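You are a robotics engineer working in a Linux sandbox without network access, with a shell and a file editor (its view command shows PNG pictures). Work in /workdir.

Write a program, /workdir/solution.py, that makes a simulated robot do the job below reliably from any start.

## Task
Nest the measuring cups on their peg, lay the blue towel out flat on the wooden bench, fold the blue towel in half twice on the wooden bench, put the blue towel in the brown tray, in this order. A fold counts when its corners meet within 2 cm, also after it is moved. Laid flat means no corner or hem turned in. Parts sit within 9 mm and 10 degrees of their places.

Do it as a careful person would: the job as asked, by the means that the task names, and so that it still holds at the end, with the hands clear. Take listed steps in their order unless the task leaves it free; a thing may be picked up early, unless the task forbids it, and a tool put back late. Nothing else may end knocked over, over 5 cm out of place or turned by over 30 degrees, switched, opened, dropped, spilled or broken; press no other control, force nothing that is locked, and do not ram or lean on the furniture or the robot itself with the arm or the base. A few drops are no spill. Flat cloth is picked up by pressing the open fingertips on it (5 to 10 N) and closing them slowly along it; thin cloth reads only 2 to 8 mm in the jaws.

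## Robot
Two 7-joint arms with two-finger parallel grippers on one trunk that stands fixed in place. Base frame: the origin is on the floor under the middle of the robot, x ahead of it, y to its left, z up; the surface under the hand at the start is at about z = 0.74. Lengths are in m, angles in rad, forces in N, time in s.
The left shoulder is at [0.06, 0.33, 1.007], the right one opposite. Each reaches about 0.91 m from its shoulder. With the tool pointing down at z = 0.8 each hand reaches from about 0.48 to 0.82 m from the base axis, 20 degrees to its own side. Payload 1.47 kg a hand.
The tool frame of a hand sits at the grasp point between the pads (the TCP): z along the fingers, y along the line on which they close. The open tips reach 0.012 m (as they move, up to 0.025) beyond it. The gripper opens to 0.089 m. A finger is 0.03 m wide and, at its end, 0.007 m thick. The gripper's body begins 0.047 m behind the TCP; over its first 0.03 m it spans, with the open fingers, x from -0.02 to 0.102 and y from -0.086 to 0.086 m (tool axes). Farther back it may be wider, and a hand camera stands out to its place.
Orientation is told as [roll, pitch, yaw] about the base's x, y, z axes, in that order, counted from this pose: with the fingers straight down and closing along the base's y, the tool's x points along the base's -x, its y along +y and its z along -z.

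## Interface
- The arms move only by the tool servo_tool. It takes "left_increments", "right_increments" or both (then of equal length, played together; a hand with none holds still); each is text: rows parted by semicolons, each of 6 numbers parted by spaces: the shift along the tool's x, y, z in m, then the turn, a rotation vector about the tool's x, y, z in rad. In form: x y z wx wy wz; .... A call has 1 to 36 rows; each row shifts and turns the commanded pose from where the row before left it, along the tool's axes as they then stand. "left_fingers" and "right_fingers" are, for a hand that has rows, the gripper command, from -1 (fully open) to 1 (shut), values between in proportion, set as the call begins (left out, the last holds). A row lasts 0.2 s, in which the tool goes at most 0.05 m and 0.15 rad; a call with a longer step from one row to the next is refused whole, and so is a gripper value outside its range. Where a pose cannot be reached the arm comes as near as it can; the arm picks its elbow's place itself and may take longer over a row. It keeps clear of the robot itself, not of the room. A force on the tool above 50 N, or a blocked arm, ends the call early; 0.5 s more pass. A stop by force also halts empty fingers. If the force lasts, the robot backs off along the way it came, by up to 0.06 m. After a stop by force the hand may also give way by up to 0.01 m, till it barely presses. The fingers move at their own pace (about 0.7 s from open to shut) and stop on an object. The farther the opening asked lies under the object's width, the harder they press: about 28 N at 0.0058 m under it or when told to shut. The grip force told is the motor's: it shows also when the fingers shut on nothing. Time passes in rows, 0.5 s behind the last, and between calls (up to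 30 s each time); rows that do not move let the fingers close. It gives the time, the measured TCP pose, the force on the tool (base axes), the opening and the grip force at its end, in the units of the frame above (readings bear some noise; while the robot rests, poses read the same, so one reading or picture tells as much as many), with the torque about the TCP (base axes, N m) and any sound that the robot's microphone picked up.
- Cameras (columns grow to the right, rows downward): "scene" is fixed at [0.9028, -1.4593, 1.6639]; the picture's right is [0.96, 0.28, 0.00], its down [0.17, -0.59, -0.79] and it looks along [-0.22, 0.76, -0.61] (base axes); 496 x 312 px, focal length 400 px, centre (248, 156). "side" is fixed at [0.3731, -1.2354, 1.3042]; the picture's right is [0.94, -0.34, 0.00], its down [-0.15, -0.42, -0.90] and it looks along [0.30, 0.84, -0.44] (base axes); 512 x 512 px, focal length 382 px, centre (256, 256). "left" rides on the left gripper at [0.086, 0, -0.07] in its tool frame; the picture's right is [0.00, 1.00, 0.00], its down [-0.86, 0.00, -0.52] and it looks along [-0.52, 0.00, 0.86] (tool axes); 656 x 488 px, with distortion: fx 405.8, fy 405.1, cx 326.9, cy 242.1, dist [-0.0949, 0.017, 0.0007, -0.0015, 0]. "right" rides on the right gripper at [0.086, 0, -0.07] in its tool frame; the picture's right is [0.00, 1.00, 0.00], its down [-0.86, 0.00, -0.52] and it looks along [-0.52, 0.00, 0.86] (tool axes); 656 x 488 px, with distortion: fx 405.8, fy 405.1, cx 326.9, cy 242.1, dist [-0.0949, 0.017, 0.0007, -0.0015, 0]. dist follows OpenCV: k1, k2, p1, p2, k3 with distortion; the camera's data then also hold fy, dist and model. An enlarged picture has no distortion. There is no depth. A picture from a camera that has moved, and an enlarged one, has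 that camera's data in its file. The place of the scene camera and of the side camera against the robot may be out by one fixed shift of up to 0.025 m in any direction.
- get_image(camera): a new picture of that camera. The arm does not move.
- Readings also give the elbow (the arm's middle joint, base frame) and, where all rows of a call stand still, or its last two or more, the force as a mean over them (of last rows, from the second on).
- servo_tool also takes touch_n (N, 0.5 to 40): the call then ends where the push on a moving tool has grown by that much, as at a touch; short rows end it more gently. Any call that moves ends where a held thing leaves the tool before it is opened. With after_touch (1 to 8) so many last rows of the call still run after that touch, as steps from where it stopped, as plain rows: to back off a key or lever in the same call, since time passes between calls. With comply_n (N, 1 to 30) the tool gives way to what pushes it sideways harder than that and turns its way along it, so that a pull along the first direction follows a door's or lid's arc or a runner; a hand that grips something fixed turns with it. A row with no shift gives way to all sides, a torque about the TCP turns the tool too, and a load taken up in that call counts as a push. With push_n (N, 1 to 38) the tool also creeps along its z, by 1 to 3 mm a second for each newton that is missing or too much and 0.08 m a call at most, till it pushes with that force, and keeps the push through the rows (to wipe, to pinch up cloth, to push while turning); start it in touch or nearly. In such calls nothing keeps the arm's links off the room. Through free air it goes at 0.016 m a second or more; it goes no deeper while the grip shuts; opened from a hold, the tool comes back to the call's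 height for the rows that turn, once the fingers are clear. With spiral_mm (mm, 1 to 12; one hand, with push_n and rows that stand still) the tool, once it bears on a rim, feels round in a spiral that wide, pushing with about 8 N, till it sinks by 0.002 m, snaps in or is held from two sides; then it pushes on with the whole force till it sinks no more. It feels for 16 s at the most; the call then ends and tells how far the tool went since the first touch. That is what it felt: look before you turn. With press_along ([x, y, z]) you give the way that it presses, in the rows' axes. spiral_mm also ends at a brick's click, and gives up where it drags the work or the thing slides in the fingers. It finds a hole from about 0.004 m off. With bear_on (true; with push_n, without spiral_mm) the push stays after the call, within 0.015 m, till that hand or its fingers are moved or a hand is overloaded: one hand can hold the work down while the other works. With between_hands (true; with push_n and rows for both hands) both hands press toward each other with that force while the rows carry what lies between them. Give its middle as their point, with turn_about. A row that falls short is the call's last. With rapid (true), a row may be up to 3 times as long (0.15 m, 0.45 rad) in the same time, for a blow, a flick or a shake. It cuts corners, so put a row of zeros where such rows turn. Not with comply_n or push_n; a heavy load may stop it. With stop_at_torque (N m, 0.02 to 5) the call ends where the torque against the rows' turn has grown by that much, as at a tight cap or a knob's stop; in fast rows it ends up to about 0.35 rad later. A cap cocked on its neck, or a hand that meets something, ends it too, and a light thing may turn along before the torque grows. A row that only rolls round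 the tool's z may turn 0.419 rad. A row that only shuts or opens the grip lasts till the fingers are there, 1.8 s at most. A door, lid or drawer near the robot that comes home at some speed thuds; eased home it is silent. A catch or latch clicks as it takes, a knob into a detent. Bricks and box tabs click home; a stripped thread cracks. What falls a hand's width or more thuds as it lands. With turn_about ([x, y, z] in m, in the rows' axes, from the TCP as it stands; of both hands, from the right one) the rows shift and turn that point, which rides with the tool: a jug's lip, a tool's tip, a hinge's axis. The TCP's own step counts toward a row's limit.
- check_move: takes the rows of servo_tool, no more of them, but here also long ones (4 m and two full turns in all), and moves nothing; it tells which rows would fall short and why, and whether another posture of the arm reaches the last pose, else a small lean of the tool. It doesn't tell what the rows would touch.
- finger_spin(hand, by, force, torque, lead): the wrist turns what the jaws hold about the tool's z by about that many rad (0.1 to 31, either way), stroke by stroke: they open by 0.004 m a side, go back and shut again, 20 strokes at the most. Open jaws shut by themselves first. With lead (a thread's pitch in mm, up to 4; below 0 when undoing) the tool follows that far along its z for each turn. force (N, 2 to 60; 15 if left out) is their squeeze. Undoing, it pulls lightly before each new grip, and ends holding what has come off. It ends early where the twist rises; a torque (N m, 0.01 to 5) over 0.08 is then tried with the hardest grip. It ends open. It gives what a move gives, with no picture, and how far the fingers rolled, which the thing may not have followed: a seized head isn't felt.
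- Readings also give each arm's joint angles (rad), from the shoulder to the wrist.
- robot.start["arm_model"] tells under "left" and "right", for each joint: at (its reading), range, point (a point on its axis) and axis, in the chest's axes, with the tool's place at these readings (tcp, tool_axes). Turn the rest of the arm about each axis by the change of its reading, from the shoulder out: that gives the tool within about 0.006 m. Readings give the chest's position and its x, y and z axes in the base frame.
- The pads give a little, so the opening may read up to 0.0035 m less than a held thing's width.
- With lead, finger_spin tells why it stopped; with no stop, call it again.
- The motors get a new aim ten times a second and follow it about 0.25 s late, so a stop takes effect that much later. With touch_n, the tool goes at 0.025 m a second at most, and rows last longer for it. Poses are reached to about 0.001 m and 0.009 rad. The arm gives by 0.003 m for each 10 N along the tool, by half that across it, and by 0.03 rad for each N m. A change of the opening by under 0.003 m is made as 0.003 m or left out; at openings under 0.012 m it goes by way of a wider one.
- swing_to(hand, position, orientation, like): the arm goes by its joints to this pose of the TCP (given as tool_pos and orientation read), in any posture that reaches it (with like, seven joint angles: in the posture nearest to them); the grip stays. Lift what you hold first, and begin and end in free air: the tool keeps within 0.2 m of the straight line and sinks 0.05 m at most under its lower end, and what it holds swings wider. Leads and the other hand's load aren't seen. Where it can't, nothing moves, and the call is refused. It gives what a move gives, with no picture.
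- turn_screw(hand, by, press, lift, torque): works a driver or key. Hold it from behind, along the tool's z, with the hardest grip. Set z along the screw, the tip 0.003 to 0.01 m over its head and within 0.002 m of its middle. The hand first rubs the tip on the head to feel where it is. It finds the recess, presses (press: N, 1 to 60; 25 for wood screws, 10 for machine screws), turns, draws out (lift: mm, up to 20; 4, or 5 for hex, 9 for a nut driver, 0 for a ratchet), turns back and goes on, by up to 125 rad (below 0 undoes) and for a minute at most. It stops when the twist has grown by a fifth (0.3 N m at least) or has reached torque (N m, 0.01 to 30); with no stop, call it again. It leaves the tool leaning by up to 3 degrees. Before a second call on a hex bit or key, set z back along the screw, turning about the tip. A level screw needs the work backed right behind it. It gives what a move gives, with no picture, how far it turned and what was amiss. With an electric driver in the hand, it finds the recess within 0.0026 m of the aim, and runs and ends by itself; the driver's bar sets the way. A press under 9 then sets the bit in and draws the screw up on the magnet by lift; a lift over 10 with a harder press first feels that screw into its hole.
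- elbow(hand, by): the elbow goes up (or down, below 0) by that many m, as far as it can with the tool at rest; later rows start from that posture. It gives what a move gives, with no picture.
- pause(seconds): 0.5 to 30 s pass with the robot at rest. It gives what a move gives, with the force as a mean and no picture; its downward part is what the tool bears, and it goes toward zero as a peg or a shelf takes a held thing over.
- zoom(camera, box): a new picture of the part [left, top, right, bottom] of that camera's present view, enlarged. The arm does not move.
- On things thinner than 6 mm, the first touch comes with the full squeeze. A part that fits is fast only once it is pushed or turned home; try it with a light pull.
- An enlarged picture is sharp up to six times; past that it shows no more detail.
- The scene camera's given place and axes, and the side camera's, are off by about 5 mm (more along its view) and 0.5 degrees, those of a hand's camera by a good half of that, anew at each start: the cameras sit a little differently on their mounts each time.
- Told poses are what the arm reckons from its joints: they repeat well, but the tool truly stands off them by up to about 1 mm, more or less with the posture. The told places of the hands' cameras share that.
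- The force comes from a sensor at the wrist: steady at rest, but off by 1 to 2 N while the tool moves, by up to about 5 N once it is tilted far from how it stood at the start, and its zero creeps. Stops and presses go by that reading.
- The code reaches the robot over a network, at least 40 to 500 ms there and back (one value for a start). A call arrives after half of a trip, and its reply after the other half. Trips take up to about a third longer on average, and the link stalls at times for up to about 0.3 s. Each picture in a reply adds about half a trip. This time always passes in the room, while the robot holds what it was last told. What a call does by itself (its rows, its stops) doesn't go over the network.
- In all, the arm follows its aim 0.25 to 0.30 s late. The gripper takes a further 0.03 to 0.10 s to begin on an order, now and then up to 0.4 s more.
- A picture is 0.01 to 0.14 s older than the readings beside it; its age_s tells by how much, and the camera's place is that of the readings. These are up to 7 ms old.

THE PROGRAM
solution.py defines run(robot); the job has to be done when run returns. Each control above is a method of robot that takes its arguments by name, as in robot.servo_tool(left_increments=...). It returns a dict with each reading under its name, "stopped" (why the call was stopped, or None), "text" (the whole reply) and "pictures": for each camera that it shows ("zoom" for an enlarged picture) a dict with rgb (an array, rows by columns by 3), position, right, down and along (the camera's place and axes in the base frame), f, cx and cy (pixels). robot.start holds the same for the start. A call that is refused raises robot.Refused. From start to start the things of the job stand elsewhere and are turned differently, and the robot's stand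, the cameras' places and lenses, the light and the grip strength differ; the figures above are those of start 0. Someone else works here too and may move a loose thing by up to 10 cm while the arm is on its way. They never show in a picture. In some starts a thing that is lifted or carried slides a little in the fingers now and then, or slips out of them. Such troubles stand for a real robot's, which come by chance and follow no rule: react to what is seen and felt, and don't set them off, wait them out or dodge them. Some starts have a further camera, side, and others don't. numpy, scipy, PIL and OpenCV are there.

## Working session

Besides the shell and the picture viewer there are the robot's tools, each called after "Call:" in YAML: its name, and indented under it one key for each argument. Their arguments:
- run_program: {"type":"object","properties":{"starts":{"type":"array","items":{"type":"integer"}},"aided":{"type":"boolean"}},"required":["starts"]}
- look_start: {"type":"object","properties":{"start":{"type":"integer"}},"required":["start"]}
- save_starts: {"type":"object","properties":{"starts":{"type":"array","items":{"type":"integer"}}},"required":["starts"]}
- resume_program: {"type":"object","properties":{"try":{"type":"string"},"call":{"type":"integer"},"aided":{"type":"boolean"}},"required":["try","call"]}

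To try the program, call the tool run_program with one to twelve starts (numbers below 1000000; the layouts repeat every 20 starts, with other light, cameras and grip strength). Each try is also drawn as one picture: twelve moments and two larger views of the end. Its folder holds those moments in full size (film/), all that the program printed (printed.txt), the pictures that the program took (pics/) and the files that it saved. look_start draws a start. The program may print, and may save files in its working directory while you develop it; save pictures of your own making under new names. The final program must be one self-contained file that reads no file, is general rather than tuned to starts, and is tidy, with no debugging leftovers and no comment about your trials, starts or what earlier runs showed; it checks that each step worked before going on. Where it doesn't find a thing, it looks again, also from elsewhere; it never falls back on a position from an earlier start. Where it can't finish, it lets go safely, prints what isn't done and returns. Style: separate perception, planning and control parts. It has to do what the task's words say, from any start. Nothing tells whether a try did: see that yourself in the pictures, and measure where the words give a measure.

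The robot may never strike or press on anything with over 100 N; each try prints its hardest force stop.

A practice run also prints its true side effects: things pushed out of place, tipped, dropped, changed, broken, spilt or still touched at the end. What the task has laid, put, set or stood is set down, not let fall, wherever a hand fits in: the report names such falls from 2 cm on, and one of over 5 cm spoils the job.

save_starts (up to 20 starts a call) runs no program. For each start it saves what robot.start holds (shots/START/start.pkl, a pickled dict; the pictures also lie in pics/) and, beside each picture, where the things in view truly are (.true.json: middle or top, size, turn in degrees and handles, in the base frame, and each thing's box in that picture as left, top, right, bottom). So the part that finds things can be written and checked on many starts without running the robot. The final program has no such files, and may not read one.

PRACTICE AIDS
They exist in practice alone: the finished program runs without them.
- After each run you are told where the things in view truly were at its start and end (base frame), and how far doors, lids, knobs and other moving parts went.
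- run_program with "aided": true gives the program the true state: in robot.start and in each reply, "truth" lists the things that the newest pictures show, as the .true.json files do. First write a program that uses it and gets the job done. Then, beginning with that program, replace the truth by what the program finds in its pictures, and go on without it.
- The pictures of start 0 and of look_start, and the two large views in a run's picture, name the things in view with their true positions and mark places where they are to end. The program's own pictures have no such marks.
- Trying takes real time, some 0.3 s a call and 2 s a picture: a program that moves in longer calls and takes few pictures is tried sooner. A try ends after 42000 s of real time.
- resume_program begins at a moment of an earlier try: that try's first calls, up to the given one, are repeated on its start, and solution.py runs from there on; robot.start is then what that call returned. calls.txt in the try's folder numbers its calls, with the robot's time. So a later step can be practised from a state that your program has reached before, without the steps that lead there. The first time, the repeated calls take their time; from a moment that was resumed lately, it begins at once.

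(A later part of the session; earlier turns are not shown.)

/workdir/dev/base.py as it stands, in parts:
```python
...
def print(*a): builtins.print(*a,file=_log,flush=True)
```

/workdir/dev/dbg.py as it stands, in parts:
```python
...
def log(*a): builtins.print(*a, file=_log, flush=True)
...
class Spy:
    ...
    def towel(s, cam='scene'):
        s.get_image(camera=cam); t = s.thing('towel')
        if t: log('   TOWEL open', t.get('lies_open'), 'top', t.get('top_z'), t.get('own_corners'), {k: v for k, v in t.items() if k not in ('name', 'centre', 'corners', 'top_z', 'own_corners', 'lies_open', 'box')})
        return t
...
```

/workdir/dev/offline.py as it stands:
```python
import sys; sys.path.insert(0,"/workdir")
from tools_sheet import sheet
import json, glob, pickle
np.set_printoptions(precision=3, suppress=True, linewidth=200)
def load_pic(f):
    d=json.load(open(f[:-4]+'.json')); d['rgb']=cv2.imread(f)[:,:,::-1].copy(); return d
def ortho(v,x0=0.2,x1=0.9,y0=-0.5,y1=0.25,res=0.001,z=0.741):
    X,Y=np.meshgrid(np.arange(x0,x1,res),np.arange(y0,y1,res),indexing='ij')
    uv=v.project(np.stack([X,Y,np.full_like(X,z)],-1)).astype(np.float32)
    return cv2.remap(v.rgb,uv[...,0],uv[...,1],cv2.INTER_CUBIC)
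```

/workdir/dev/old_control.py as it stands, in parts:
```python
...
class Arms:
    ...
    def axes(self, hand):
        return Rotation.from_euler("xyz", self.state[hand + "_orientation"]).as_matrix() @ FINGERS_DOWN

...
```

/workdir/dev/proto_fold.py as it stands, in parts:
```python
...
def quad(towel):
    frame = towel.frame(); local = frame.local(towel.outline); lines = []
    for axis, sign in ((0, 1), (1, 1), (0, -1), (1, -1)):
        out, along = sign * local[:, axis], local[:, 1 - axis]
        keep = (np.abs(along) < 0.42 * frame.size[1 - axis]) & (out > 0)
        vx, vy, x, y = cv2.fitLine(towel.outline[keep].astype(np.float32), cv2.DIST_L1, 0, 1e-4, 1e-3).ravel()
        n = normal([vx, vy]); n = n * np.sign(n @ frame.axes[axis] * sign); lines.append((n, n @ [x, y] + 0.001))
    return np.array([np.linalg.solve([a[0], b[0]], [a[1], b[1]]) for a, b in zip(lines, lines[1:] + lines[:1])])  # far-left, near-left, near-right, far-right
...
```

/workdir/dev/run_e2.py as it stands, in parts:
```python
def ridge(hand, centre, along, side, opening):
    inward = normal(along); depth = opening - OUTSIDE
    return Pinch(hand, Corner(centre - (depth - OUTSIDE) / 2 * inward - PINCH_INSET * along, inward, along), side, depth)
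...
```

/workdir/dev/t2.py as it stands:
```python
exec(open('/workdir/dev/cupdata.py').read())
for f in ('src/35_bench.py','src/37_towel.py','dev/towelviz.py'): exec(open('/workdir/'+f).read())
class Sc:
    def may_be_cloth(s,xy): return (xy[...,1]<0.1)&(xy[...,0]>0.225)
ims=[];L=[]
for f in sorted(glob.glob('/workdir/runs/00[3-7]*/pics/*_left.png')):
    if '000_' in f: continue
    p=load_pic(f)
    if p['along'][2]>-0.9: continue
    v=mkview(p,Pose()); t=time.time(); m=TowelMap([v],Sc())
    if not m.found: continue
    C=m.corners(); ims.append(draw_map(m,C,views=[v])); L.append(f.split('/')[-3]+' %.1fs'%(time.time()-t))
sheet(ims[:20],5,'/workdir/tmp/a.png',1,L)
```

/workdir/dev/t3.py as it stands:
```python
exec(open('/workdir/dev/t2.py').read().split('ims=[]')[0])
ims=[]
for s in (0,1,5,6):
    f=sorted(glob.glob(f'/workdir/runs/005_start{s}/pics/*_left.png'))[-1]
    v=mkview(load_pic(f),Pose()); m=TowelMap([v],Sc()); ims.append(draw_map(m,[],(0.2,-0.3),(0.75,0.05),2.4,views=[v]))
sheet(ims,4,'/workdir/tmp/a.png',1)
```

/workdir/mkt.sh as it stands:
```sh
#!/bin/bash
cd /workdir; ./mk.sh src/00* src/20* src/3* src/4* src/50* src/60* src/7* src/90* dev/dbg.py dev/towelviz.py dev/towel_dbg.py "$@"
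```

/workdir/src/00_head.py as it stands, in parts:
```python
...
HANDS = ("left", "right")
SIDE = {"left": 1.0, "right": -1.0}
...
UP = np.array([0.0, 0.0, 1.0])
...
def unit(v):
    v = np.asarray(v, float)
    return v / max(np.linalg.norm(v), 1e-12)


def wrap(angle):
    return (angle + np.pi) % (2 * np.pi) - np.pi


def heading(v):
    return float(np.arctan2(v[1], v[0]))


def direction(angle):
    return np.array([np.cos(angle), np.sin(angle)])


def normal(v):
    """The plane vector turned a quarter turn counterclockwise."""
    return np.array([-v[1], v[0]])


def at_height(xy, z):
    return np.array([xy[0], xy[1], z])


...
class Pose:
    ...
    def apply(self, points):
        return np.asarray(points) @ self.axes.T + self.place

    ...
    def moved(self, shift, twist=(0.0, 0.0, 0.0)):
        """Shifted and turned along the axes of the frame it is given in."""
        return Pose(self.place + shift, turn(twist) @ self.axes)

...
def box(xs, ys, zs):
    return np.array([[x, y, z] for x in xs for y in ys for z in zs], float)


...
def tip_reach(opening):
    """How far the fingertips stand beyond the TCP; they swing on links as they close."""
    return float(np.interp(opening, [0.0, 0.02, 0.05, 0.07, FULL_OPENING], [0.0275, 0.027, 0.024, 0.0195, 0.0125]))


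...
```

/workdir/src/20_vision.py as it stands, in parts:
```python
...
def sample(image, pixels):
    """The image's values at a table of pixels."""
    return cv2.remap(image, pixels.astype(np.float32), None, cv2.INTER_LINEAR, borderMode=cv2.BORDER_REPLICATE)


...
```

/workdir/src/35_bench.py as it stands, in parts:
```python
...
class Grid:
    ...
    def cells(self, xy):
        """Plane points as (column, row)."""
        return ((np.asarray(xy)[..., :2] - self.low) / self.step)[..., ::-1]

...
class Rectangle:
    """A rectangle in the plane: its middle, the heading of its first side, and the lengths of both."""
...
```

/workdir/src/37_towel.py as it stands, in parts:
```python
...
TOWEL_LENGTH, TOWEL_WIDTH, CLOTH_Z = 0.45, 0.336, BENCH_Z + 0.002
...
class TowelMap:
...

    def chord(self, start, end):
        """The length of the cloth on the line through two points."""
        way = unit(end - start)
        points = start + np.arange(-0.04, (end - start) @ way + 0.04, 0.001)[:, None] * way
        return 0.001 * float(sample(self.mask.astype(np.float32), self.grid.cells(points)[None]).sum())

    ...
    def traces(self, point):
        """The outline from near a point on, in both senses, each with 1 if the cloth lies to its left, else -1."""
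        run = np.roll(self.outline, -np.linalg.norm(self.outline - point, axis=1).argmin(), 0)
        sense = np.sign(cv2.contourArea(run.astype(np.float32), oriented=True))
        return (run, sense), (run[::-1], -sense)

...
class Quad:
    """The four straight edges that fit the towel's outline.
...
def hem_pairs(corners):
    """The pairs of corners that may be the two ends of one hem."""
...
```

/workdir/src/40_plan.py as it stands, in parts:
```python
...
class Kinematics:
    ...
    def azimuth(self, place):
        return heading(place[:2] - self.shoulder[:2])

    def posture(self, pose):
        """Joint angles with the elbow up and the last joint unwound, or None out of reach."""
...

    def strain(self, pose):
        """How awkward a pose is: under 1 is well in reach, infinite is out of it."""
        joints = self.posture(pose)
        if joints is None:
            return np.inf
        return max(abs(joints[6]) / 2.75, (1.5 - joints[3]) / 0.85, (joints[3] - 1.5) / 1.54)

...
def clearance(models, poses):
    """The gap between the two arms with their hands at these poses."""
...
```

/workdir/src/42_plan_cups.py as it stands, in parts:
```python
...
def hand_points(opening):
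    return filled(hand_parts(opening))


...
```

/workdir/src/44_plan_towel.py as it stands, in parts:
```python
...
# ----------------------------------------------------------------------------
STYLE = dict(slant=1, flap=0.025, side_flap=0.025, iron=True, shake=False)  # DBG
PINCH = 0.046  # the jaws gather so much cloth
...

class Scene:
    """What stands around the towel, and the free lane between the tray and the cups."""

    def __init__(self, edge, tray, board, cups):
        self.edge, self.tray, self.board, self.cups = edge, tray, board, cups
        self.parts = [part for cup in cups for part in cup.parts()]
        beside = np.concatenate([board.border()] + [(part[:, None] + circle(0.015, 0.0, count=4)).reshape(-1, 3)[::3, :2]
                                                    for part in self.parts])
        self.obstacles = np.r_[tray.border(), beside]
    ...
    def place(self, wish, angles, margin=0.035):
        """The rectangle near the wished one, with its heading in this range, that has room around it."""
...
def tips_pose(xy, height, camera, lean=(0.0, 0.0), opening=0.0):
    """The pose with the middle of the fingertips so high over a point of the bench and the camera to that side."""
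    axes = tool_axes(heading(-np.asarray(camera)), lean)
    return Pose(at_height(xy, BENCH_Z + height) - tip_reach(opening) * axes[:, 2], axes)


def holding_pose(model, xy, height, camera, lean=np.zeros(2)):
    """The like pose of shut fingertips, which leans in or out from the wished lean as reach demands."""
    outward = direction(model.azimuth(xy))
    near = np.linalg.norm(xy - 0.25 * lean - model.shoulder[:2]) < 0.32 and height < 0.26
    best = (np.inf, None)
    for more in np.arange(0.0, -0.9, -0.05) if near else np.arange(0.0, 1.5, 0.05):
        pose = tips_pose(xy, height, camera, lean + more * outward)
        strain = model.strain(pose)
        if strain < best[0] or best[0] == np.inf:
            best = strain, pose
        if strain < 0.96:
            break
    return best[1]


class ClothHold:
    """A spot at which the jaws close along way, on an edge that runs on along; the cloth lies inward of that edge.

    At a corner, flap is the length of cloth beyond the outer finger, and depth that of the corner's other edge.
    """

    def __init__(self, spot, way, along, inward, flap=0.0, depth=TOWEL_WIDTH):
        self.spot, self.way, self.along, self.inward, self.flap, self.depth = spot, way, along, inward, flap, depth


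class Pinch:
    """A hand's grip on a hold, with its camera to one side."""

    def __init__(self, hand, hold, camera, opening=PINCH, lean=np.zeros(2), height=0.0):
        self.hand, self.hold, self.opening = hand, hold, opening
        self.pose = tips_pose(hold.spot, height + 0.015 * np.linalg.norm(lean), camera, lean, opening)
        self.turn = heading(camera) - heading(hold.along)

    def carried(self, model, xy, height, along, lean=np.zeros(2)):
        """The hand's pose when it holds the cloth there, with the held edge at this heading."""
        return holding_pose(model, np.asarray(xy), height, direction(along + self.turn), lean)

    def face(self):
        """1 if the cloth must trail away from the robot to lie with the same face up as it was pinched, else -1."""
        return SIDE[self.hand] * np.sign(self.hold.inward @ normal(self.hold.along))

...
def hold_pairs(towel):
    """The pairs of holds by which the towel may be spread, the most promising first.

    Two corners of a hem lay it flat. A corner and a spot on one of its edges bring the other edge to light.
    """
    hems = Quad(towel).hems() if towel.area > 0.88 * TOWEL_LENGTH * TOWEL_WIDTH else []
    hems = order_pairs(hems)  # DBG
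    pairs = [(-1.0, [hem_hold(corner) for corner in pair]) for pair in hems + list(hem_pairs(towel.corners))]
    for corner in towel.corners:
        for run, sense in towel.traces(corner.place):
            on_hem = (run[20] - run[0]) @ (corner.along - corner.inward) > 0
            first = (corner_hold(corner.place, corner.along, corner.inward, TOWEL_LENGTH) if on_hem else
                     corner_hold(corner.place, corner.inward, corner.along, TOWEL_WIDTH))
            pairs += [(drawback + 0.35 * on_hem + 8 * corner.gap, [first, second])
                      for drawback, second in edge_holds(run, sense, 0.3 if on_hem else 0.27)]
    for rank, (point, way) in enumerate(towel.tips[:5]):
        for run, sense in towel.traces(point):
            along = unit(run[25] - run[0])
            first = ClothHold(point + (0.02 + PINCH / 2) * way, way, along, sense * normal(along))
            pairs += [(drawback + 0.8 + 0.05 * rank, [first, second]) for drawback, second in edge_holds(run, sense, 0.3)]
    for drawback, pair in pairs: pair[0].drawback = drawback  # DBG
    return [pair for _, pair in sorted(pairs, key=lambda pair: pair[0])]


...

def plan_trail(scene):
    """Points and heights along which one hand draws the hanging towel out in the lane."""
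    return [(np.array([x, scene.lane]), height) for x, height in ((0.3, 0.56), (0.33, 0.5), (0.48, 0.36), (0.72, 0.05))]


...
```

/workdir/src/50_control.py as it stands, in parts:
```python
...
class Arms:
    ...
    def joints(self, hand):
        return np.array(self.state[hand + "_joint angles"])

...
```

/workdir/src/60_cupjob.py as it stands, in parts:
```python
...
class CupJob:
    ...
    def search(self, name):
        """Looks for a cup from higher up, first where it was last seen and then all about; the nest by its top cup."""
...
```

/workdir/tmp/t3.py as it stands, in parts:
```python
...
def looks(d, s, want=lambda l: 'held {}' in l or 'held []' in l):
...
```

View /workdir/tmp/a.png

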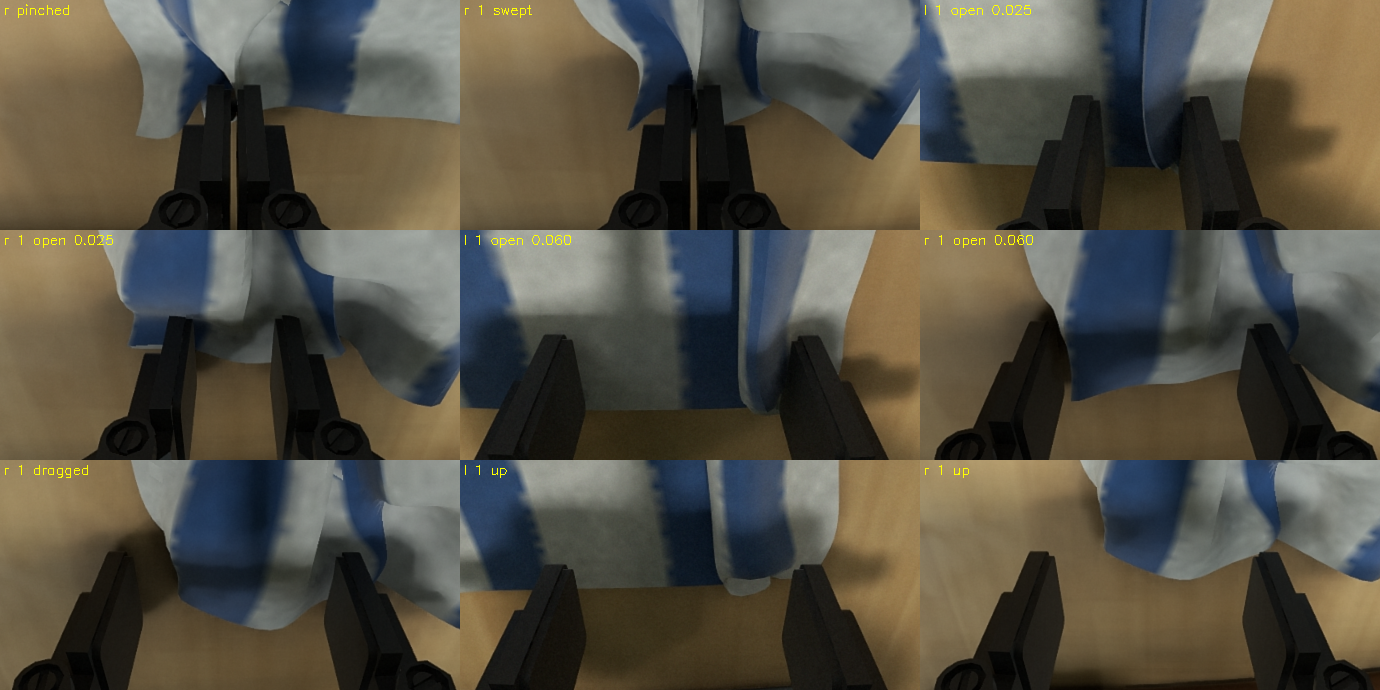

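```bash
cd /workdir && awk '/^LOOK 3 /,/^LOOK 5 /' runs/032_start13/log.txt | cut -c1-330 | grep -v get_image | head -50 | sed -E 's/op[0-9.]+\/[0-9]+//g; s/F\[[^]]*\]//g' | cut -c1-250; python3 -c "
import pickle;s=pickle.load(open('shots/1/start.pkl','rb'));print(s['arm_model']['right']['range'],s['arm_model']['left']['range'])"; cat tmp/t3.py
```

```text
LOOK 3 call 122 t=220 held [] area 0.643 open 0.63 [('0.96', 'blue gap3 true#1 err [ 3. -2.] z0.752')] [[0.348, -0.264, 0.741], [0.666, -0.054, 0.752], [0.463, 0.062, 0.741], [0.478, -0.024, 0.741]]
ACTION edge [-0.15] best -0.15 ['(0.63 -0.05) #1@39', '(0.43 -0.19) #0@106'] faces [-1, -1] took 0.1
#123 t=225.7 w=4 servo[18] right_fi=-0.04 left_fin=-0.04 l [ 0.626 -0.047  0.875] [0.   0.   1.34]   q[ 0.7  0.9 -0.2  1.   0.1  1.2 -1.3] | r [ 0.427 -0.194  0.875] [ 0.    0.   -0.97]   q[ 0.6 -0.1 -0.2  2.5 -0.   0.8 -1.8]  
#124 t=227.4 w=3 servo[5]  l [ 0.626 -0.048  0.773] [0.   0.   1.34]   q[ 0.7  1.  -0.1  1.1  0.1  1.  -1.3] | r [ 0.426 -0.194  0.772] [-0.    0.   -0.97]   q[ 0.6  0.1 -0.2  2.5  0.1  0.5 -1.9]  
#125 t=228.8 w=6 servo[4] push_n=7 left_fin=-0.04 right_fi=-0.04 l [ 0.628 -0.048  0.765] [-0.    0.    1.34]   q[ 0.7  1.  -0.1  1.1  0.1  1.  -1.3] | r [ 0.427 -0.194  0.765] [-0.    0.   -0.97]   q[ 0.6  0.2 -0.2  2.5  0.1  0.4 -1.9]  
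#126 t=235.0 w=36 servo[4] push_n=7 left_fin=1.0 right_fi=1.0 l [ 0.625 -0.051  0.767] [-0.    0.01  1.34]   q[ 0.7  1.  -0.1  1.1  0.1  1.  -1.3] | r [ 0.43  -0.192  0.766] [ 0.01 -0.   -0.97]   q[ 0.6  0.2 -0.2  2.5  0.1  0.4 -1.9]  
#127 t=235.8 w=5 servo[1]  l [ 0.623 -0.05   0.771] [0.   0.01 1.34]   q[ 0.7  1.  -0.1  1.2  0.1  1.  -1.3] | r [ 0.429 -0.193  0.775] [ 0.01 -0.   -0.97]   q[ 0.6  0.1 -0.2  2.5  0.1  0.5 -1.9]  
  PINCH {'left': 0.0032, 'right': 0.0027}
#128 t=240.2 w=26 servo[19]  l [0.38  0.019 1.288] [0.   0.05 2.36]   q[ 0.9  0.2 -0.1  0.8  0.   2.1 -0. ] | r [ 0.358 -0.232  1.266] [ 0.72 -1.12 -0.46]   q[ 0.6 -1.3 -0.2  2.7 -0.6  0.6 -2.4]  
#129 t=241.3 w=6 servo[9] touch_n=3 l [0.38  0.02  1.288] [-0.    0.05  2.36]   q[ 0.9  0.2 -0.1  0.8  0.   2.1 -0. ] | r [ 0.358 -0.234  1.266] [ 0.73 -1.12 -0.46]   q[ 0.6 -1.3 -0.2  2.7 -0.6  0.6 -2.4] stopped in row 2 (left hand): the force on th
  SPAN 0.245 of 0.331 [ 0.2 -3.2 -0.5] [0.5 4.1 1.5]
   TOWEL open 0.17 top 1.28 [[0.407, -0.311, 1.164], [0.394, 0.028, 1.242], [0.36, 0.076, 0.986], [0.419, -0.203, 0.907]] {}
#131 t=245.2 w=19 servo[9] rapid=True l [0.38  0.02  1.289] [-0.    0.05  2.36]   q[ 0.8  0.2 -0.1  0.8  0.   2.1 -0. ] | r [ 0.358 -0.234  1.266] [ 0.73 -1.12 -0.46]   q[ 0.6 -1.3 -0.2  2.7 -0.6  0.6 -2.4]  
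  SHAKEN
   TOWEL open 0.16 top 1.281 [[0.402, -0.31, 1.164], [0.394, 0.029, 1.243], [0.362, 0.076, 0.987], [0.414, -0.207, 0.907]] {}
#133 t=253.1 w=43 servo[20]  l [0.582 0.024 0.829] [ 0.01 -0.01  2.36]   q[ 0.7  0.6 -0.2  1.6  0.1  1.  -0.3] | r [ 0.557 -0.226  0.815] [ 0.55 -1.17 -0.37]   q[ 0.2  0.8 -0.   2.6 -0.  -1.4 -2.9] stopped in row 20 (right hand): the force on the too
#134 t=254.3 w=6 servo[1] right_fi=-0.13 r [ 0.557 -0.226  0.816] [ 0.56 -1.18 -0.39]   q[ 0.2  0.8 -0.   2.6 -0.  -1.5 -2.9]  
#135 t=255.3 w=4 servo[2]  r [ 0.556 -0.226  0.9  ] [ 0.56 -1.18 -0.39]   q[ 0.4  0.4 -0.2  2.7 -0.  -1.2 -2.8]  
#136 t=257.8 w=10 servo[6]  l [0.565 0.004 0.772] [ 0.   -0.01  2.35]   q[ 0.7  0.7 -0.2  1.6  0.1  0.8 -0.3]  
#137 t=258.6 w=4 servo[1]  l [0.565 0.004 0.772] [ 0.   -0.01  2.35]   q[ 0.7  0.7 -0.2  1.6  0.1  0.8 -0.3]  
#138 t=259.6 w=5 servo[2] push_n=6 left_fin=1.0 l [0.565 0.004 0.769] [ 0.   -0.    2.36]   q[ 0.7  0.7 -0.2  1.6  0.2  0.8 -0.3]  
#139 t=260.8 w=6 servo[3] push_n=6 l [0.588 0.025 0.768] [ 0.   -0.    2.35]   q[ 0.7  0.7 -0.2  1.6  0.2  0.8 -0.4]  
#140 t=261.8 w=4 servo[2] push_n=6 left_fin=0.53 l [0.594 0.032 0.767] [ 0.   -0.    2.35]   q[ 0.6  0.7 -0.2  1.6  0.2  0.8 -0.4]  
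#141 t=263.3 w=7 servo[1] push_n=6 left_fin=0.17 l [0.601 0.038 0.766] [ 0.   -0.    2.35]   q[ 0.6  0.7 -0.2  1.6  0.2  0.8 -0.4]  
#142 t=264.3 w=4 servo[2] push_n=6 left_fin=-0.14 l [0.606 0.043 0.764] [0.   0.   2.35]   q[ 0.6  0.8 -0.2  1.6  0.2  0.8 -0.4]  
#143 t=266.3 w=5 servo[3]  l [0.606 0.044 0.896] [ 0.   -0.01  2.36]   q[ 0.6  0.6 -0.2  1.5  0.1  1.1 -0.4]  
#144 t=271.3 w=4 servo[18] right_fi=-1.0 left_fin=-1.0 l [0.36  0.399 1.081] [-0.   -0.    3.14]   q[ 0.3 -0.6 -0.4  2.2 -0.2  1.5  0. ] | r [ 0.524 -0.153  1.223] [ 0.    0.37 -1.57]   q[ 1.2  0.3 -1.3  1.2  0.6  1.8 -1.5]  
LOOK 4 call 145 t=271 held [] area 0.891 open 0.87 [('0.97', 'blue gap2 true#2 err [-2. -0.] z0.741')] [[0.597, -0.323, 0.741], [0.645, 0.076, 0.741], [0.335, 0.107, 0.741], [0.313, -0.291, 0.741]]
  QUAD sides [0.342 0.398 0.319 0.434] gaps [33.  4.  1. 27.] len [317 333 335 335 336 334 330 325 317 302] wid [418 423 428 428 418 409 391 404 411 421]
ACTION edge [-0.17] best -0.17 ['(0.36 0.07) #2@42', '(0.34 -0.16) #3@130'] faces [1, 1] took 0.1
#146 t=272.9 w=1 servo[1]  r [ 0.524 -0.153  1.223] [ 0.    0.37 -1.57]   q[ 1.2  0.3 -1.3  1.2  0.6  1.8 -1.5]  
#147 t=275.4 w=2 swing[]  r [ 0.509 -0.33   1.05 ] [ 0.    0.   -3.14]   q[ 0.  -0.1 -0.   1.9 -0.   1.3  0. ]  
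#148 t=279.6 w=3 servo[18] right_fi=-0.04 left_fin=-0.04 l [0.363 0.074 0.874] [ 0.   -0.    0.74]   q[ 1.2 -0.1 -0.5  2.4 -0.1  0.8 -1.6] | r [ 0.341 -0.164  0.874] [0.   0.   3.14]   q[ 0.3 -0.4  0.3  2.7  0.1  0.8  0.4]  
#149 t=281.4 w=3 servo[5]  l [0.362 0.075 0.773] [-0.   -0.    0.74]   q[ 1.2  0.2 -0.4  2.5  0.1  0.5 -1.8] | r [ 0.339 -0.164  0.772] [-0.   -0.01 -3.14]   q[ 0.2 -0.   0.3  2.8  0.1  0.4  0.5]  
#150 t=283.3 w=7 servo[4] push_n=7 left_fin=-0.04 right_fi=-0.04 l [0.363 0.074 0.765] [0.   0.   0.74]   q[ 1.1  0.2 -0.4  2.5  0.2  0.5 -1.8] | r [ 0.34  -0.163  0.765] [-0.   -0.01  3.14]   q[ 0.2 -0.   0.3  2.8  0.   0.4  0.5]  
#151 t=289.5 w=33 servo[4] push_n=7 left_fin=1.0 right_fi=1.0 l [0.362 0.074 0.766] [-0.    0.    0.73]   q[ 1.1  0.2 -0.4  2.5  0.2  0.5 -1.8] | r [ 0.341 -0.162  0.766] [-0.    0.    3.14]   q[ 0.2 -0.   0.3  2.8  0.   0.4  0.5]  
#152 t=290.3 w=4 servo[1]  l [0.362 0.076 0.775] [0.   0.   0.74]   q[ 1.1  0.2 -0.4  2.5  0.1  0.5 -1.8] | r [ 0.339 -0.164  0.775] [ 0.   -0.    3.14]   q[ 0.2 -0.1  0.3  2.8  0.   0.4  0.5]  
  PINCH {'left': 0.0, 'right': 0.002}
#153 t=291.5 w=4 servo[1] left_fin=-0.13 right_fi=-0.13 l [0.362 0.076 0.775] [0.   0.   0.74]   q[ 1.1  0.2 -0.4  2.5  0.1  0.5 -1.8] | r [ 0.339 -0.164  0.775] [ 0.   -0.    3.14]   q[ 0.2 -0.1  0.3  2.8  0.   0.4  0.5]  
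#154 t=292.7 w=3 servo[3]  l [0.362 0.076 0.901] [-0.    0.    0.74]   q[ 1.1 -0.2 -0.4  2.4 -0.1  0.9 -1.6] | r [ 0.339 -0.164  0.899] [0.   0.   3.14]   q[ 0.3 -0.4  0.3  2.6  0.1  0.9  0.4]  
#155 t=297.1 w=3 servo[18] right_fi=-1.0 left_fin=-1.0 l [0.36  0.4   1.081] [-0.   -0.   -3.14]   q[ 0.3 -0.6 -0.4  2.2 -0.2  1.5  0. ] | r [ 0.527 -0.153  1.223] [-0.    0.37 -1.57]   q[ 0.3  0.1 -0.1  1.2  0.4  1.7 -1.3]  
#157 t=299.2 w=2 servo[6] right_fi=-1.0 left_fin=-1.0 l [0.36 0.4  1.08] [-0.   -0.   -3.14]   q[ 0.3 -0.6 -0.4  2.2 -0.2  1.5  0. ] | r [ 0.397 -0.252  1.224] [-0.    0.37 -1.57]   q[ 0.2 -0.4 -0.2  1.7  0.3  1.8 -1.5]  
LOOK 5 call 158 t=299 held [] area 0.854 open 0.84 [('0.90', 'blue gap12 true#2 err [-13.   2.] z0.741'), ('0.89', 'blue gap10 true#1 err [8. 5.] z0.741')] [[0.598, -0.323, 0.741], [0.646, 0.076, 0.741], [0.35, 0.084, 0.741], [0.308, -0.285, 0.741]]
[[-3.05433, 3.05433], [-2.02458, 2.05949], [-3.05433, 3.05433], [-0.05236, 3.15905], [-3.05433, 3.05433], [-1.65806, 3.10669], [-3.05433, 3.05433]] [[-3.05433, 3.05433], [-2.02458, 2.05949], [-3.05433, 3.05433], [-0.05236, 3.15905], [-3.05433, 3.05433], [-1.65806, 3.10669], [-3.05433, 3.05433]]
import sys,os
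os.makedirs('/workdir/tmp/fake_start1', exist_ok=True); os.chdir('/workdir/tmp/fake_start1')
exec(open('/workdir/solution.py').read()); exec(open('/workdir/dev/offline.py').read())
def looks(d, s, want=lambda l: 'held {}' in l or 'held []' in l):
    first=pickle.load(open('/workdir/shots/%d/start.pkl'%(s%20),'rb'))
    class R: start=first
    arms=Arms(R); eyes=Eyes(arms); views={}
    for hand in HANDS:
        pics=[load_pic(f) for f in sorted(glob.glob(d+'/pics/*_%s.png'%hand))[1:5]]
        tools=[told_pose(p)*eyes.tool_in_camera[hand] for p in pics]
        views[hand]=eyes.calibrate(hand,[(p,t,[t.apply(part) for part in finger_parts(FULL_OPENING)]) for p,t in zip(pics,tools)])[1:]
    scene=Scene(find_bench_edge(views['left']+views['right']),find_tray(views['right']),find_board(views['left']),[])
    L=open(d+'/log.txt').read().split('\n'); files=sorted(glob.glob(d+'/pics/*.png')); files=[f for f in files if not os.path.basename(f).startswith('000')]; k=0
    for l in L:
        if 'get_image' in l: k+=1
        if l.startswith('LOOK') and want(l):
            f=files[k-1]; hand=f.split('_')[-1][:-4]; p=load_pic(f); t=told_pose(p)*eyes.tool_in_camera[hand]
            m=TowelMap([eyes.view(hand,(p,t,[t.apply(part) for part in finger_parts(FULL_OPENING)]))],scene); K=np.array(eval(l[l.rindex('[['):])) if '[[' in l else np.zeros((0,3))
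            if m.found: yield m,K,l.split()[1],scene,arms.model
if __name__=='__main__':
  ims=[];lab=[]
  for a in sys.argv[1:]:
    run_,s=a.split('s'); s=int(s)
    for m,K,n,scene,models in looks('/workdir/runs/%s_start%d'%(run_,s),s):
        if m.area>0.135 or m.area<0.02: continue
        t=time.time(); H=hold_pairs(m); plan=None
        for k,h in enumerate(H[:30]):
            plan=plan_spread(models,scene,h)
            if plan: break
        lo=np.array([0.2,scene.lane-0.3]); im=draw_map(m,lo,lo+[0.64,0.6],extra=K)
        print(a,n,'rank',k,'%.2f %.2f'%(H[0][0].drawback,h[0].drawback),bool(plan),'%.1f'%(time.time()-t))
        for x in H[0]: cv2.circle(im,tuple(((x.spot-lo)/0.002)[::-1].round().astype(int)),8,(0,255,255),2)
        for p in plan[0] if plan else ():
            u,v=((np.array([p.hold.spot+k*PINCH/2*p.hold.way for k in (1,-1)])-lo)/0.002)[:,::-1].round().astype(int)
            cv2.line(im,tuple(u),tuple(v),(0,0,255) if p.hand=='left' else (0,140,255),3)
        ims.append(im); lab.append('%s/%s'%(a,n))
  sheet(ims[:35],7,'/workdir/tmp/a.png',0.6,lab)
```

```bash
cd /workdir && python3 - <<'EOF'
import re,glob,collections
out=collections.defaultdict(list)
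for f in sorted(glob.glob('runs/03[123]_start*/log.txt')):
    L=open(f).read().split('\n'); tp=0
    for i,l in enumerate(L):
        m=re.match(r'#\d+ t=([\d.]+)',l)
        if not m: continue
        t=float(m[1])
        if re.search(r'servo\[4\] push_n=(\d+) left_fin=1.0 right_fi=1.0',l):
            p=re.search(r'push_n=(\d+)',l)[1]; out[(f[5:16],p)].append('%.1fs %s'%(t-tp,'|'.join('%.1f/%s'%(float(a)*1000,b) for a,b in re.findall(r'op([\d.]+)/(\d+)',l))))
        tp=t
for k,v in list(out.items())[-22:]: print(k,'; '.join(v[:9]))
EOF
tail -n +1 runs/033_start13/calls.txt | sed -n '200,216p'
```

```text
('032_start13', '8') 6.3s 3.2/5|3.2/4
('032_start13', '10') 6.2s 3.2/5|4.1/28; 6.2s 3.2/4|4.1/28; 6.2s 3.2/4|4.1/28; 6.2s 2.7/8|4.1/28
('032_start15', '7') 6.1s 2.6/8|4.0/8; 6.2s 4.3/8|1.3/1; 6.2s 13.5/27|3.3/4; 2.9s 3.3/28|11.2/26; 2.4s 10.6/27|3.3/28; 3.0s 5.9/17|4.3/28; 6.2s 6.9/16|2.6/9; 6.2s 3.3/11|2.6/6; 6.1s 2.6/27|0.3/2
('032_start15', '8') 6.2s 2.6/9|3.6/8
('032_start15', '10') 6.2s 2.6/9|4.3/28; 4.0s 8.3/25|4.3/28
('032_start2/', '7') 2.4s 2.8/28|7.1/20; 6.2s 3.2/8|2.3/28; 6.2s 0.0/23|2.8/13; 6.2s 2.8/11|3.7/28; 6.2s 2.1/6|4.8/4; 6.2s 4.4/8|3.7/8; 6.2s 2.8/7|2.8/7; 6.2s 0.0/23|1.6/8; 6.2s 0.0/21|0.5/1
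('032_start4/', '7') 6.2s 2.1/10|6.5/15; 6.3s 9.7/24|3.6/10; 6.2s 2.5/5|0.0/23; 6.3s 2.9/6|3.2/5; 6.3s 2.1/28|3.2/8; 6.3s 0.8/1|2.5/7; 6.3s 2.9/8|2.5/6; 6.2s 4.0/11|3.2/10; 6.3s 2.9/12|2.9/8
('032_start4/', '8') 6.3s 2.9/7|3.2/4
('032_start4/', '10') 4.2s 4.0/28|4.0/28
('032_start5/', '7') 2.8s 4.3/23|1.2/23; 2.8s 3.2/23|12.5/23; 6.2s 3.2/23|6.7/8; 6.2s 1.7/1|3.5/9; 6.2s 3.2/10|2.3/10; 6.2s 0.0/1|6.4/17; 6.2s 2.9/3|13.6/23; 2.8s 4.3/23|3.5/23; 6.2s 1.2/6|6.7/10
('032_start5/', '8') 6.2s 2.3/24|2.9/4
('032_start5/', '10') 6.2s 4.9/14|4.1/9
('032_start6/', '7') 6.4s 6.8/9|6.5/23; 6.3s 2.4/12|2.7/7; 6.3s 3.2/4|2.7/13; 6.4s 2.7/4|0.0/22; 6.3s 4.1/6|3.2/5; 6.3s 2.7/9|2.4/4; 6.3s 2.7/6|2.7/8; 6.3s 2.7/11|2.4/10; 6.3s 2.7/7|2.4/5
('032_start7/', '7') 6.3s 4.8/18|3.7/10; 2.7s 7.8/17|3.7/28; 6.3s 4.8/7|3.0/9; 6.3s 0.0/1|3.0/13; 6.2s 2.2/8|3.3/6; 6.3s 3.7/6|2.2/6; 6.3s 0.0/20|3.0/4; 6.2s 1.9/28|2.2/12; 2.9s 0.0/23|2.2/28
('032_start7/', '8') 6.3s 3.3/4|3.0/6
('032_start7/', '10') 6.2s 4.8/8|4.8/5
('032_start8/', '7') 6.2s 2.5/3|3.2/8; 6.2s 2.9/7|2.1/20; 6.1s 0.8/2|2.1/20; 6.1s 1.5/2|3.2/6; 6.2s 3.6/5|3.6/20; 6.1s 4.0/6|3.2/6; 6.2s 3.2/7|3.2/20; 6.2s 0.0/2|3.2/4; 6.2s 2.9/8|0.0/0
('032_start8/', '10') 6.2s 6.8/8|3.6/6
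('032_start9/', '7') 6.3s 3.6/5|2.8/4; 6.3s 3.2/28|2.4/8; 2.5s 4.8/18|9.2/28; 6.3s 2.8/8|0.0/1; 6.3s 5.2/19|2.8/8; 6.3s 3.2/28|2.8/12; 6.3s 4.4/18|2.8/7; 6.3s 0.0/2|2.8/6; 2.8s 0.0/22|3.6/28
('032_start9/', '8') 6.3s 2.8/10|3.6/4
('032_start9/', '10') 3.0s 2.8/28|10.8/28; 6.3s 3.2/5|5.6/3; 3.9s 3.6/28|4.4/18
('033_start13', '8') 2.8s 3.2/28|2.0/28
200 390.6 s servo_tool
201 390.7 s get_image
202 395.2 s servo_tool
203 397.6 s servo_tool
204 399.0 s servo_tool
205 405.2 s servo_tool
206 406.0 s servo_tool
207 409.6 s servo_tool
208 411.5 s servo_tool
209 411.6 s get_image
210 414.9 s servo_tool
211 423.1 s servo_tool
212 423.2 s get_image
213 423.3 s get_image
214 425.5 s servo_tool
215 425.6 s get_image
216 425.7 s get_image
```

```bash
cd /workdir && cp -r src src_bak_032 && python3 - <<'EOF'
import re
p='src/44_plan_towel.py'; s=open(p).read()
a=s.index("STYLE = dict("); b=s.index("class Scene:")
s=s[:a]+'''STYLE = dict(side=0.02)  # DBG
PINCH = 0.046  # the jaws gather so much cloth
FLAP = 0.022  # and so much is left beyond them at an edge
HANG = 0.52  # the height from which the towel hangs clear of the bench
BRUSH = 0.09  # so far the hanging ends are brushed over the bench before a fold is laid
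SHUT_TIPS = np.array([0.0, 0.0, tip_reach(0.0)])


'''+s[b:]
a=s.index("def holding_pose("); b=s.index("def plan_trail(")
s=s[:a]+'''def holding_pose(model, xy, height, camera, lean=np.zeros(2)):
    """The like pose of shut fingertips, which leans in or out from the wished lean as reach demands."""
    outward = direction(model.azimuth(xy))
    near = np.linalg.norm(xy - 0.25 * lean - model.shoulder[:2]) < 0.32 and height < 0.26
    for more in np.linspace(0.0, -0.6, 13) if near else np.linspace(0.0, 1.0, 21):
        pose = tips_pose(xy, height, camera, lean + more * outward)
        if model.strain(pose, wrist=False) < 0.96:
            break
    return pose


class ClothHold:
    """A spot at which the cloth is gathered into a ridge that runs on along, toward the other hand.

    The cloth lies inward of the ridge. At a corner, depth is the length of the corner's other edge.
    """

    def __init__(self, spot, along, inward, depth=0.0):
        self.spot, self.along, self.inward, self.depth = spot, along, inward, depth

    def pads(self):
        """Points under both fingertips."""
        return self.spot + box((-0.008, 0.008), (-0.025, 0.025), (0,))[:, :2] @ [self.along, self.inward]


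class Pinch:
    """A hand's grip on a hold, with its camera along the ridge (side 1) or against it (-1)."""

    def __init__(self, hand, hold, side, opening=PINCH, lean=np.zeros(2), height=0.0):
        self.hand, self.hold, self.side, self.opening, self.lean = hand, hold, side, opening, np.linalg.norm(lean)
        self.pose = tips_pose(hold.spot, height + 0.015 * self.lean, side * hold.along, lean, opening)

    def carried(self, model, xy, height, along, lean=np.zeros(2)):
        """The hand's pose when it holds the cloth there, with the ridge at this heading."""
        return holding_pose(model, np.asarray(xy), height, self.side * direction(along), lean)

    def face(self):
        """1 if the cloth must trail away from the robot to lie with the same face up as it was pinched, else -1."""
        return SIDE[self.hand] * np.sign(self.hold.inward @ normal(self.hold.along))


def corner_hold(place, along, inward, depth):
    return ClothHold(place + (FLAP + PINCH / 2) * inward + STYLE['side'] * along, along, inward, depth)


def edge_holds(run, sense, farthest):
    """Holds on a traced outline, each with its drawback: the longer and straighter the way to it, the better."""
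    for distance in np.arange(farthest, 0.17, -0.03):
        end = np.argmax(np.linalg.norm(run[:-8] - run[0], axis=1) > distance)
        if end:
            bend = np.abs((run[:end + 8] - run[0]) @ normal(unit(run[end] - run[0]))).max()
            along = unit(run[end - 12] - run[end + 7])
            inward = -sense * normal(along)
            yield 12 * max(bend - 0.008, 0.0) - distance, ClothHold(run[end] + (FLAP + PINCH / 2) * inward, along, inward)


def hold_pairs(towel):
    """The pairs of holds by which the towel may be spread, each with its drawback, the most promising first.

    Two corners of a hem lay it flat. A corner and a spot on one of its edges bring the other edge to light.
    """
    hems = Quad(towel).hems() if towel.area > 0.85 * TOWEL_LENGTH * TOWEL_WIDTH else []
    pairs = [(8 * sum(corner.gap for corner in pair) - 1.0,
              [corner_hold(corner.place, corner.along, corner.inward, TOWEL_LENGTH) for corner in pair])
             for pair in hems + list(hem_pairs(towel.corners))]
    for corner in towel.corners:
        for run, sense in towel.traces(corner.place):
            on_hem = (run[20] - run[0]) @ (corner.along - corner.inward) > 0
            first = (corner_hold(corner.place, corner.along, corner.inward, TOWEL_LENGTH) if on_hem else
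                     corner_hold(corner.place, corner.inward, corner.along, TOWEL_WIDTH))
            pairs += [(drawback + 0.35 * on_hem + 8 * corner.gap, [first, second])
                      for drawback, second in edge_holds(run, sense, 0.3 if on_hem else 0.27)]
    for rank, (point, way) in enumerate(towel.tips[:5]):
        for run, sense in towel.traces(point):
            along = unit(run[25] - run[0])
            first = ClothHold(point + 0.045 * way, -sense * normal(way) * -1 if STYLE.get('tipway') else along, sense * normal(along))
            first = ClothHold(point + 0.025 * along + 0.035 * sense * normal(along), along, sense * normal(along))
            pairs += [(drawback + 0.8 + 0.05 * rank, [first, second]) for drawback, second in edge_holds(run, sense, 0.3)]
    off_cloth = [sum(1 - towel.covers(hold.pads()).mean() for hold in pair) for _, pair in pairs]
    return sorted(((drawback + 1.5 * off, pair) for (drawback, pair), off in zip(pairs, off_cloth)), key=lambda entry: entry[0])


def pinches(model, hand, scene, hold):
    """The ways in which a hand can take a hold, the easiest first."""
    outward, options = hold.along * np.sign(hold.along @ direction(model.azimuth(hold.spot))), []
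    for side in (1, -1):
        for lean in (0.0, 0.07, 0.15, -0.15, 0.3, -0.3):
            pinch = Pinch(hand, hold, side, PINCH, lean * outward, scene.floor(hold.spot))
            strain = model.strain(pinch.pose)
            if strain < 0.99:
                tips = pinch.pose.apply([[0, 0.03, 0], [0, -0.03, 0]])
                points = pinch.pose.moved(0.004 * UP).apply(hand_points(PINCH))
                if scene.room(points) > 0.002 and tips[:, 0].min() > scene.edge - 0.005:
                    options.append((max(strain, 0.6) + 2 * abs(lean), pinch))
                break
    return [pinch for _, pinch in sorted(options, key=lambda option: option[0])]


def station(models, pair, xy, height, span, across, lean=np.zeros(2)):
    """Poses for two hands that hold an edge straight across a point, the left hand at that heading from it."""
    return {pinch.hand: pinch.carried(models[pinch.hand], xy + SIDE[pinch.hand] * span / 2 * direction(across), height,
                                      heading(-SIDE[pinch.hand] * direction(across)), lean) for pinch in pair}


def trails_away(pair):
    """1 if the cloth is to trail from the hands away from the robot, -1 if toward it."""
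    return 1 if sum(pinch.face() * (1 + pinch.hold.depth) for pinch in pair) > 0 else -1


def plan_bed(scene, pair, span):
    """Where the cloth is laid; if one corner is held, so that both hands reach the edge which comes to light."""
    corners = [pinch.hand for pinch in pair if pinch.hold.depth]
    if len(corners) == 2:
        return scene.bed
    angle, depth = -0.22 * (corners == ["right"]), min(max([TOWEL_WIDTH] + [pinch.hold.depth for pinch in pair]), 0.38)
    return scene.place(Rectangle((0.335 + 0.45 * depth, scene.lane), angle, (depth, span + 0.1)), (angle, angle))


def plan_hoist(models, scene, pair):
    """Poses by which two pinches are lifted and brought across the lane with no twist in the edge; None if too tight."""
    left, right = (pinch.hold.spot for pinch in pair)
    middle, span, across = (left + right) / 2, np.linalg.norm(left - right), heading(left - right)
    goal = np.array([0.55 if trails_away(pair) > 0 else 0.38, scene.bed.middle[1]])
    swing = wrap(heading(scene.bed.axes[1]) - across)
    stations, wrists = [{pinch.hand: pinch.pose for pinch in pair}], []
    for share, rise in ((0.0, 0.22), (0.3, 0.45), (0.65, 0.75), (1.0, 1.0)):
        line = direction(across + share * swing) * (span - share * max(span - 0.26, 0.0))
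        stations.append({})
        for pinch in pair:
            side, along = SIDE[pinch.hand], heading(pinch.hold.along)
            along += share * (swing + wrap(heading(side * (right - left)) - along))
            stations[-1][pinch.hand] = pinch.carried(models[pinch.hand], middle + share * (goal - middle) + side * line / 2,
                                                     rise * HANG, along)
    for poses in stations:
        if clearance(models, poses) < 0.012 or max(models[hand].strain(poses[hand]) for hand in HANDS) > 1.0:
            return None
        wrists.append([models[hand].posture(poses[hand])[6] for hand in HANDS])
    return stations[1:] if np.abs(np.diff(wrists, axis=0)).max() < np.pi else None


def plan_pair(models, scene, holds):
    """Pinches for the left and the right hand on two holds and the poses by which they lift them; or None."""
    for left, right in sorted((holds, holds[::-1]), key=lambda pair: pair[1].spot[1] - pair[0].spot[1]):
        if left.spot[1] > right.spot[1] - 0.08:
            for pair in product(pinches(models["left"], "left", scene, left), pinches(models["right"], "right", scene, right)):
                lift = plan_hoist(models, scene, pair)
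                if lift:
                    return pair, lift
    return None


def plan_spread(models, scene, towel, missed):
    """The best plan for a pair of holds, or None. Pinches that lean or lie where others have missed are less sure."""
    best, least = None, np.inf
    for drawback, holds in hold_pairs(towel)[:30]:
        drawback += 0.5 * sum(np.linalg.norm(hold.spot - spot) < 0.025 for hold in holds for spot in missed)
        plan = drawback < least and plan_pair(models, scene, holds)
        if plan and (cost := drawback + sum(pinch.lean for pinch in plan[0])) < least:
            best, least = plan, cost
    if best: best[0][0].cost = least  # DBG
    return best


def plan_ironing(models, scene, quad, far):
    """Poses from and to which the right hand draws the far or the near hem out while the left one holds the towel."""
    lack = np.maximum(TOWEL_LENGTH - np.array(quad.lengths), 0.0) + 1e-4
    share = np.linspace(0, 1, 12)[1:-1] @ lack ** 2 / (lack @ lack)
    ends = (1 - share) * quad.corners[[1, 0]] + share * quad.corners[[2, 3]]
    hem, way = ends[int(far)], unit(ends[int(far)] - ends[int(not far)])
    across = normal(unit(ends[1] - ends[0]))
    pull = lack.max() + 0.004
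    inward = float(np.clip(quad.corners[:, 0].min() - scene.edge - 0.04, 0.0, pull))
    drawn = pull - inward if far else inward
    moves = {"right": (hem - 0.005 * way, drawn * way),
             "left": (quad.middle - 0.07 * way + 0.06 * across, (drawn - pull) * way)}
    ends = {hand: holding_pose(models[hand], spot + shift, 0.0, SIDE[hand] * across) for hand, (spot, shift) in moves.items()}
    return {hand: (ends[hand].moved(at_height(-shift, 0.0)), at_height(shift, 0.0)) for hand, (_, shift) in moves.items()}


'''+s[b:]
s=s.replace("""            first = ClothHold(point + 0.045 * way, -sense * normal(way) * -1 if STYLE.get('tipway') else along, sense * normal(along))
""","").replace("for rank, (point, way) in enumerate(towel.tips[:5])","for rank, (point, _) in enumerate(towel.tips[:5])")
open(p,'w').write(s)
p='src/40_plan.py'; s=open(p).read()
s=s.replace('''    def strain(self, pose):
        """How awkward a pose is: under 1 is well in reach, infinite is out of it."""''','''    def strain(self, pose, wrist=True):
        """How awkward a pose is for the elbow and the wrist: under 1 is well in reach, infinite is out of it."""''').replace("max(abs(joints[6]) / 2.75,","max(wrist * abs(joints[6]) / 2.75,")
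open(p,'w').write(s)
p='src/37_towel.py'; s=open(p).read()
s=s.replace('''    def chord(self, start, end):''','''    def covers(self, points):
        """For each point, from 0 to 1, whether it lies on the towel."""
        return sample(self.mask.astype(np.float32), self.grid.cells(points)[None])[0]

    def chord(self, start, end):''').replace('''        points = start + np.arange(-0.04, (end - start) @ way + 0.04, 0.001)[:, None] * way
        return 0.001 * float(sample(self.mask.astype(np.float32), self.grid.cells(points)[None]).sum())''','''        return 0.001 * float(self.covers(start + np.arange(-0.04, (end - start) @ way + 0.04, 0.001)[:, None] * way).sum())''')
open(p,'w').write(s)
EOF
./mkt.sh dev/run_t4.py; cat > tmp/t5.py <<'EOF'
exec(open('/workdir/tmp/t3.py').read().split("if __name__")[0])
m,K,n,scene,models=next(looks('/workdir/runs/032_start0',0))
print('lane',scene.lane,scene.bed.middle,scene.bed.angle,scene.tray.corners())
class Free:
    bed=scene.bed; edge=0.225
    def floor(s,xy): return 0.0
    def room(s,p): return 1.0
for x0 in (0.32,0.36):
  print('near corner x',x0)
  for y0 in (-0.1,-0.15,-0.2,-0.25,-0.3):
    row=[]
    for ang in (0.5,0.35,0.2,0.0,-0.2,-0.35,-0.5,-0.7):
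        d=direction(ang); a=np.array([x0,y0]); b=a+0.336*d; inw=normal(d)
        plan=plan_pair(models,Free(),[corner_hold(a,d,inw,0.45),corner_hold(b,-d,inw,0.45)])
        row.append('%5.2f:%-12s'%(ang,'-' if not plan else ('Lnear' if plan[0][0].hold.spot[0]<plan[0][1].hold.spot[0] else 'Lfar')+'%.2f'%sum(p.lean for p in plan[0])))
    print(y0,' '.join(row))
EOF
python3 tmp/t5.py; grep -h SCENE runs/03[12]_start*/log.txt
```

```text
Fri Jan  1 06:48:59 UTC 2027
lane -0.14746705711843103 [ 0.527 -0.147] 0.0 [[ 0.596 -0.413]
 [ 0.311 -0.465]
 [ 0.351 -0.686]
 [ 0.636 -0.634]]
near corner x 0.32
-0.1  0.50:Lfar0.00      0.35:Lfar0.00      0.20:Lfar0.00      0.00:Lnear0.00    -0.20:Lnear0.00    -0.35:Lnear0.00    -0.50:Lnear0.00    -0.70:Lnear0.00   
-0.15  0.50:Lfar0.00      0.35:Lfar0.00      0.20:Lfar0.00      0.00:Lnear0.00    -0.20:Lnear0.00    -0.35:Lnear0.00    -0.50:Lnear0.00    -0.70:Lnear0.00   
-0.2  0.50:Lfar0.00      0.35:Lfar0.00      0.20:Lfar0.00      0.00:Lnear0.00    -0.20:Lnear0.00    -0.35:Lnear0.00    -0.50:Lnear0.00    -0.70:Lnear0.00   
-0.25  0.50:Lfar0.00      0.35:Lfar0.00      0.20:Lfar0.15      0.00:-            -0.20:Lnear0.00    -0.35:Lnear0.00    -0.50:Lnear0.00    -0.70:Lnear0.00   
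-0.3  0.50:Lfar0.00      0.35:Lfar0.07      0.20:-             0.00:-            -0.20:-            -0.35:Lnear0.00    -0.50:Lnear0.00    -0.70:Lnear0.00   
near corner x 0.36
-0.1  0.50:Lfar0.00      0.35:Lfar0.00      0.20:Lfar0.00      0.00:Lnear0.00    -0.20:Lnear0.00    -0.35:Lnear0.00    -0.50:Lnear0.00    -0.70:Lnear0.00   
-0.15  0.50:Lfar0.00      0.35:Lfar0.00      0.20:Lfar0.00      0.00:Lnear0.00    -0.20:Lnear0.00    -0.35:Lnear0.00    -0.50:Lnear0.00    -0.70:Lnear0.00   
-0.2  0.50:Lfar0.00      0.35:Lfar0.00      0.20:Lfar0.15      0.00:-            -0.20:Lnear0.00    -0.35:Lnear0.00    -0.50:Lnear0.00    -0.70:Lnear0.00   
-0.25  0.50:Lfar0.00      0.35:Lfar0.07      0.20:Lfar0.30      0.00:-            -0.20:-            -0.35:Lnear0.00    -0.50:Lnear0.00    -0.70:Lnear0.00   
-0.3  0.50:Lfar0.00      0.35:Lfar0.30      0.20:-             0.00:-            -0.20:-            -0.35:-            -0.50:Lnear0.00    -0.70:Lnear0.00   
SCENE edge 0.267 lane -0.152 [ 0.527 -0.152] 0.0
SCENE edge 0.264 lane -0.051 [ 0.525 -0.051] 0.0
SCENE edge 0.213 lane -0.105 [ 0.525 -0.105] 0.0
SCENE edge 0.216 lane -0.101 [ 0.525 -0.101] 0.0
SCENE edge 0.216 lane -0.018 [ 0.525 -0.018] 0.0
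SCENE edge 0.216 lane -0.088 [ 0.525 -0.088] 0.0
SCENE edge 0.213 lane -0.089 [ 0.525 -0.079] 0.09999999999999998
SCENE edge 0.216 lane -0.090 [ 0.525 -0.09 ] 0.0
SCENE edge 0.216 lane -0.080 [ 0.525 -0.08 ] 0.0
SCENE edge 0.216 lane -0.115 [ 0.525 -0.115] 0.0
SCENE edge 0.264 lane -0.073 [ 0.525 -0.073] 0.0
SCENE edge 0.216 lane -0.058 [ 0.525 -0.058] 0.0
```

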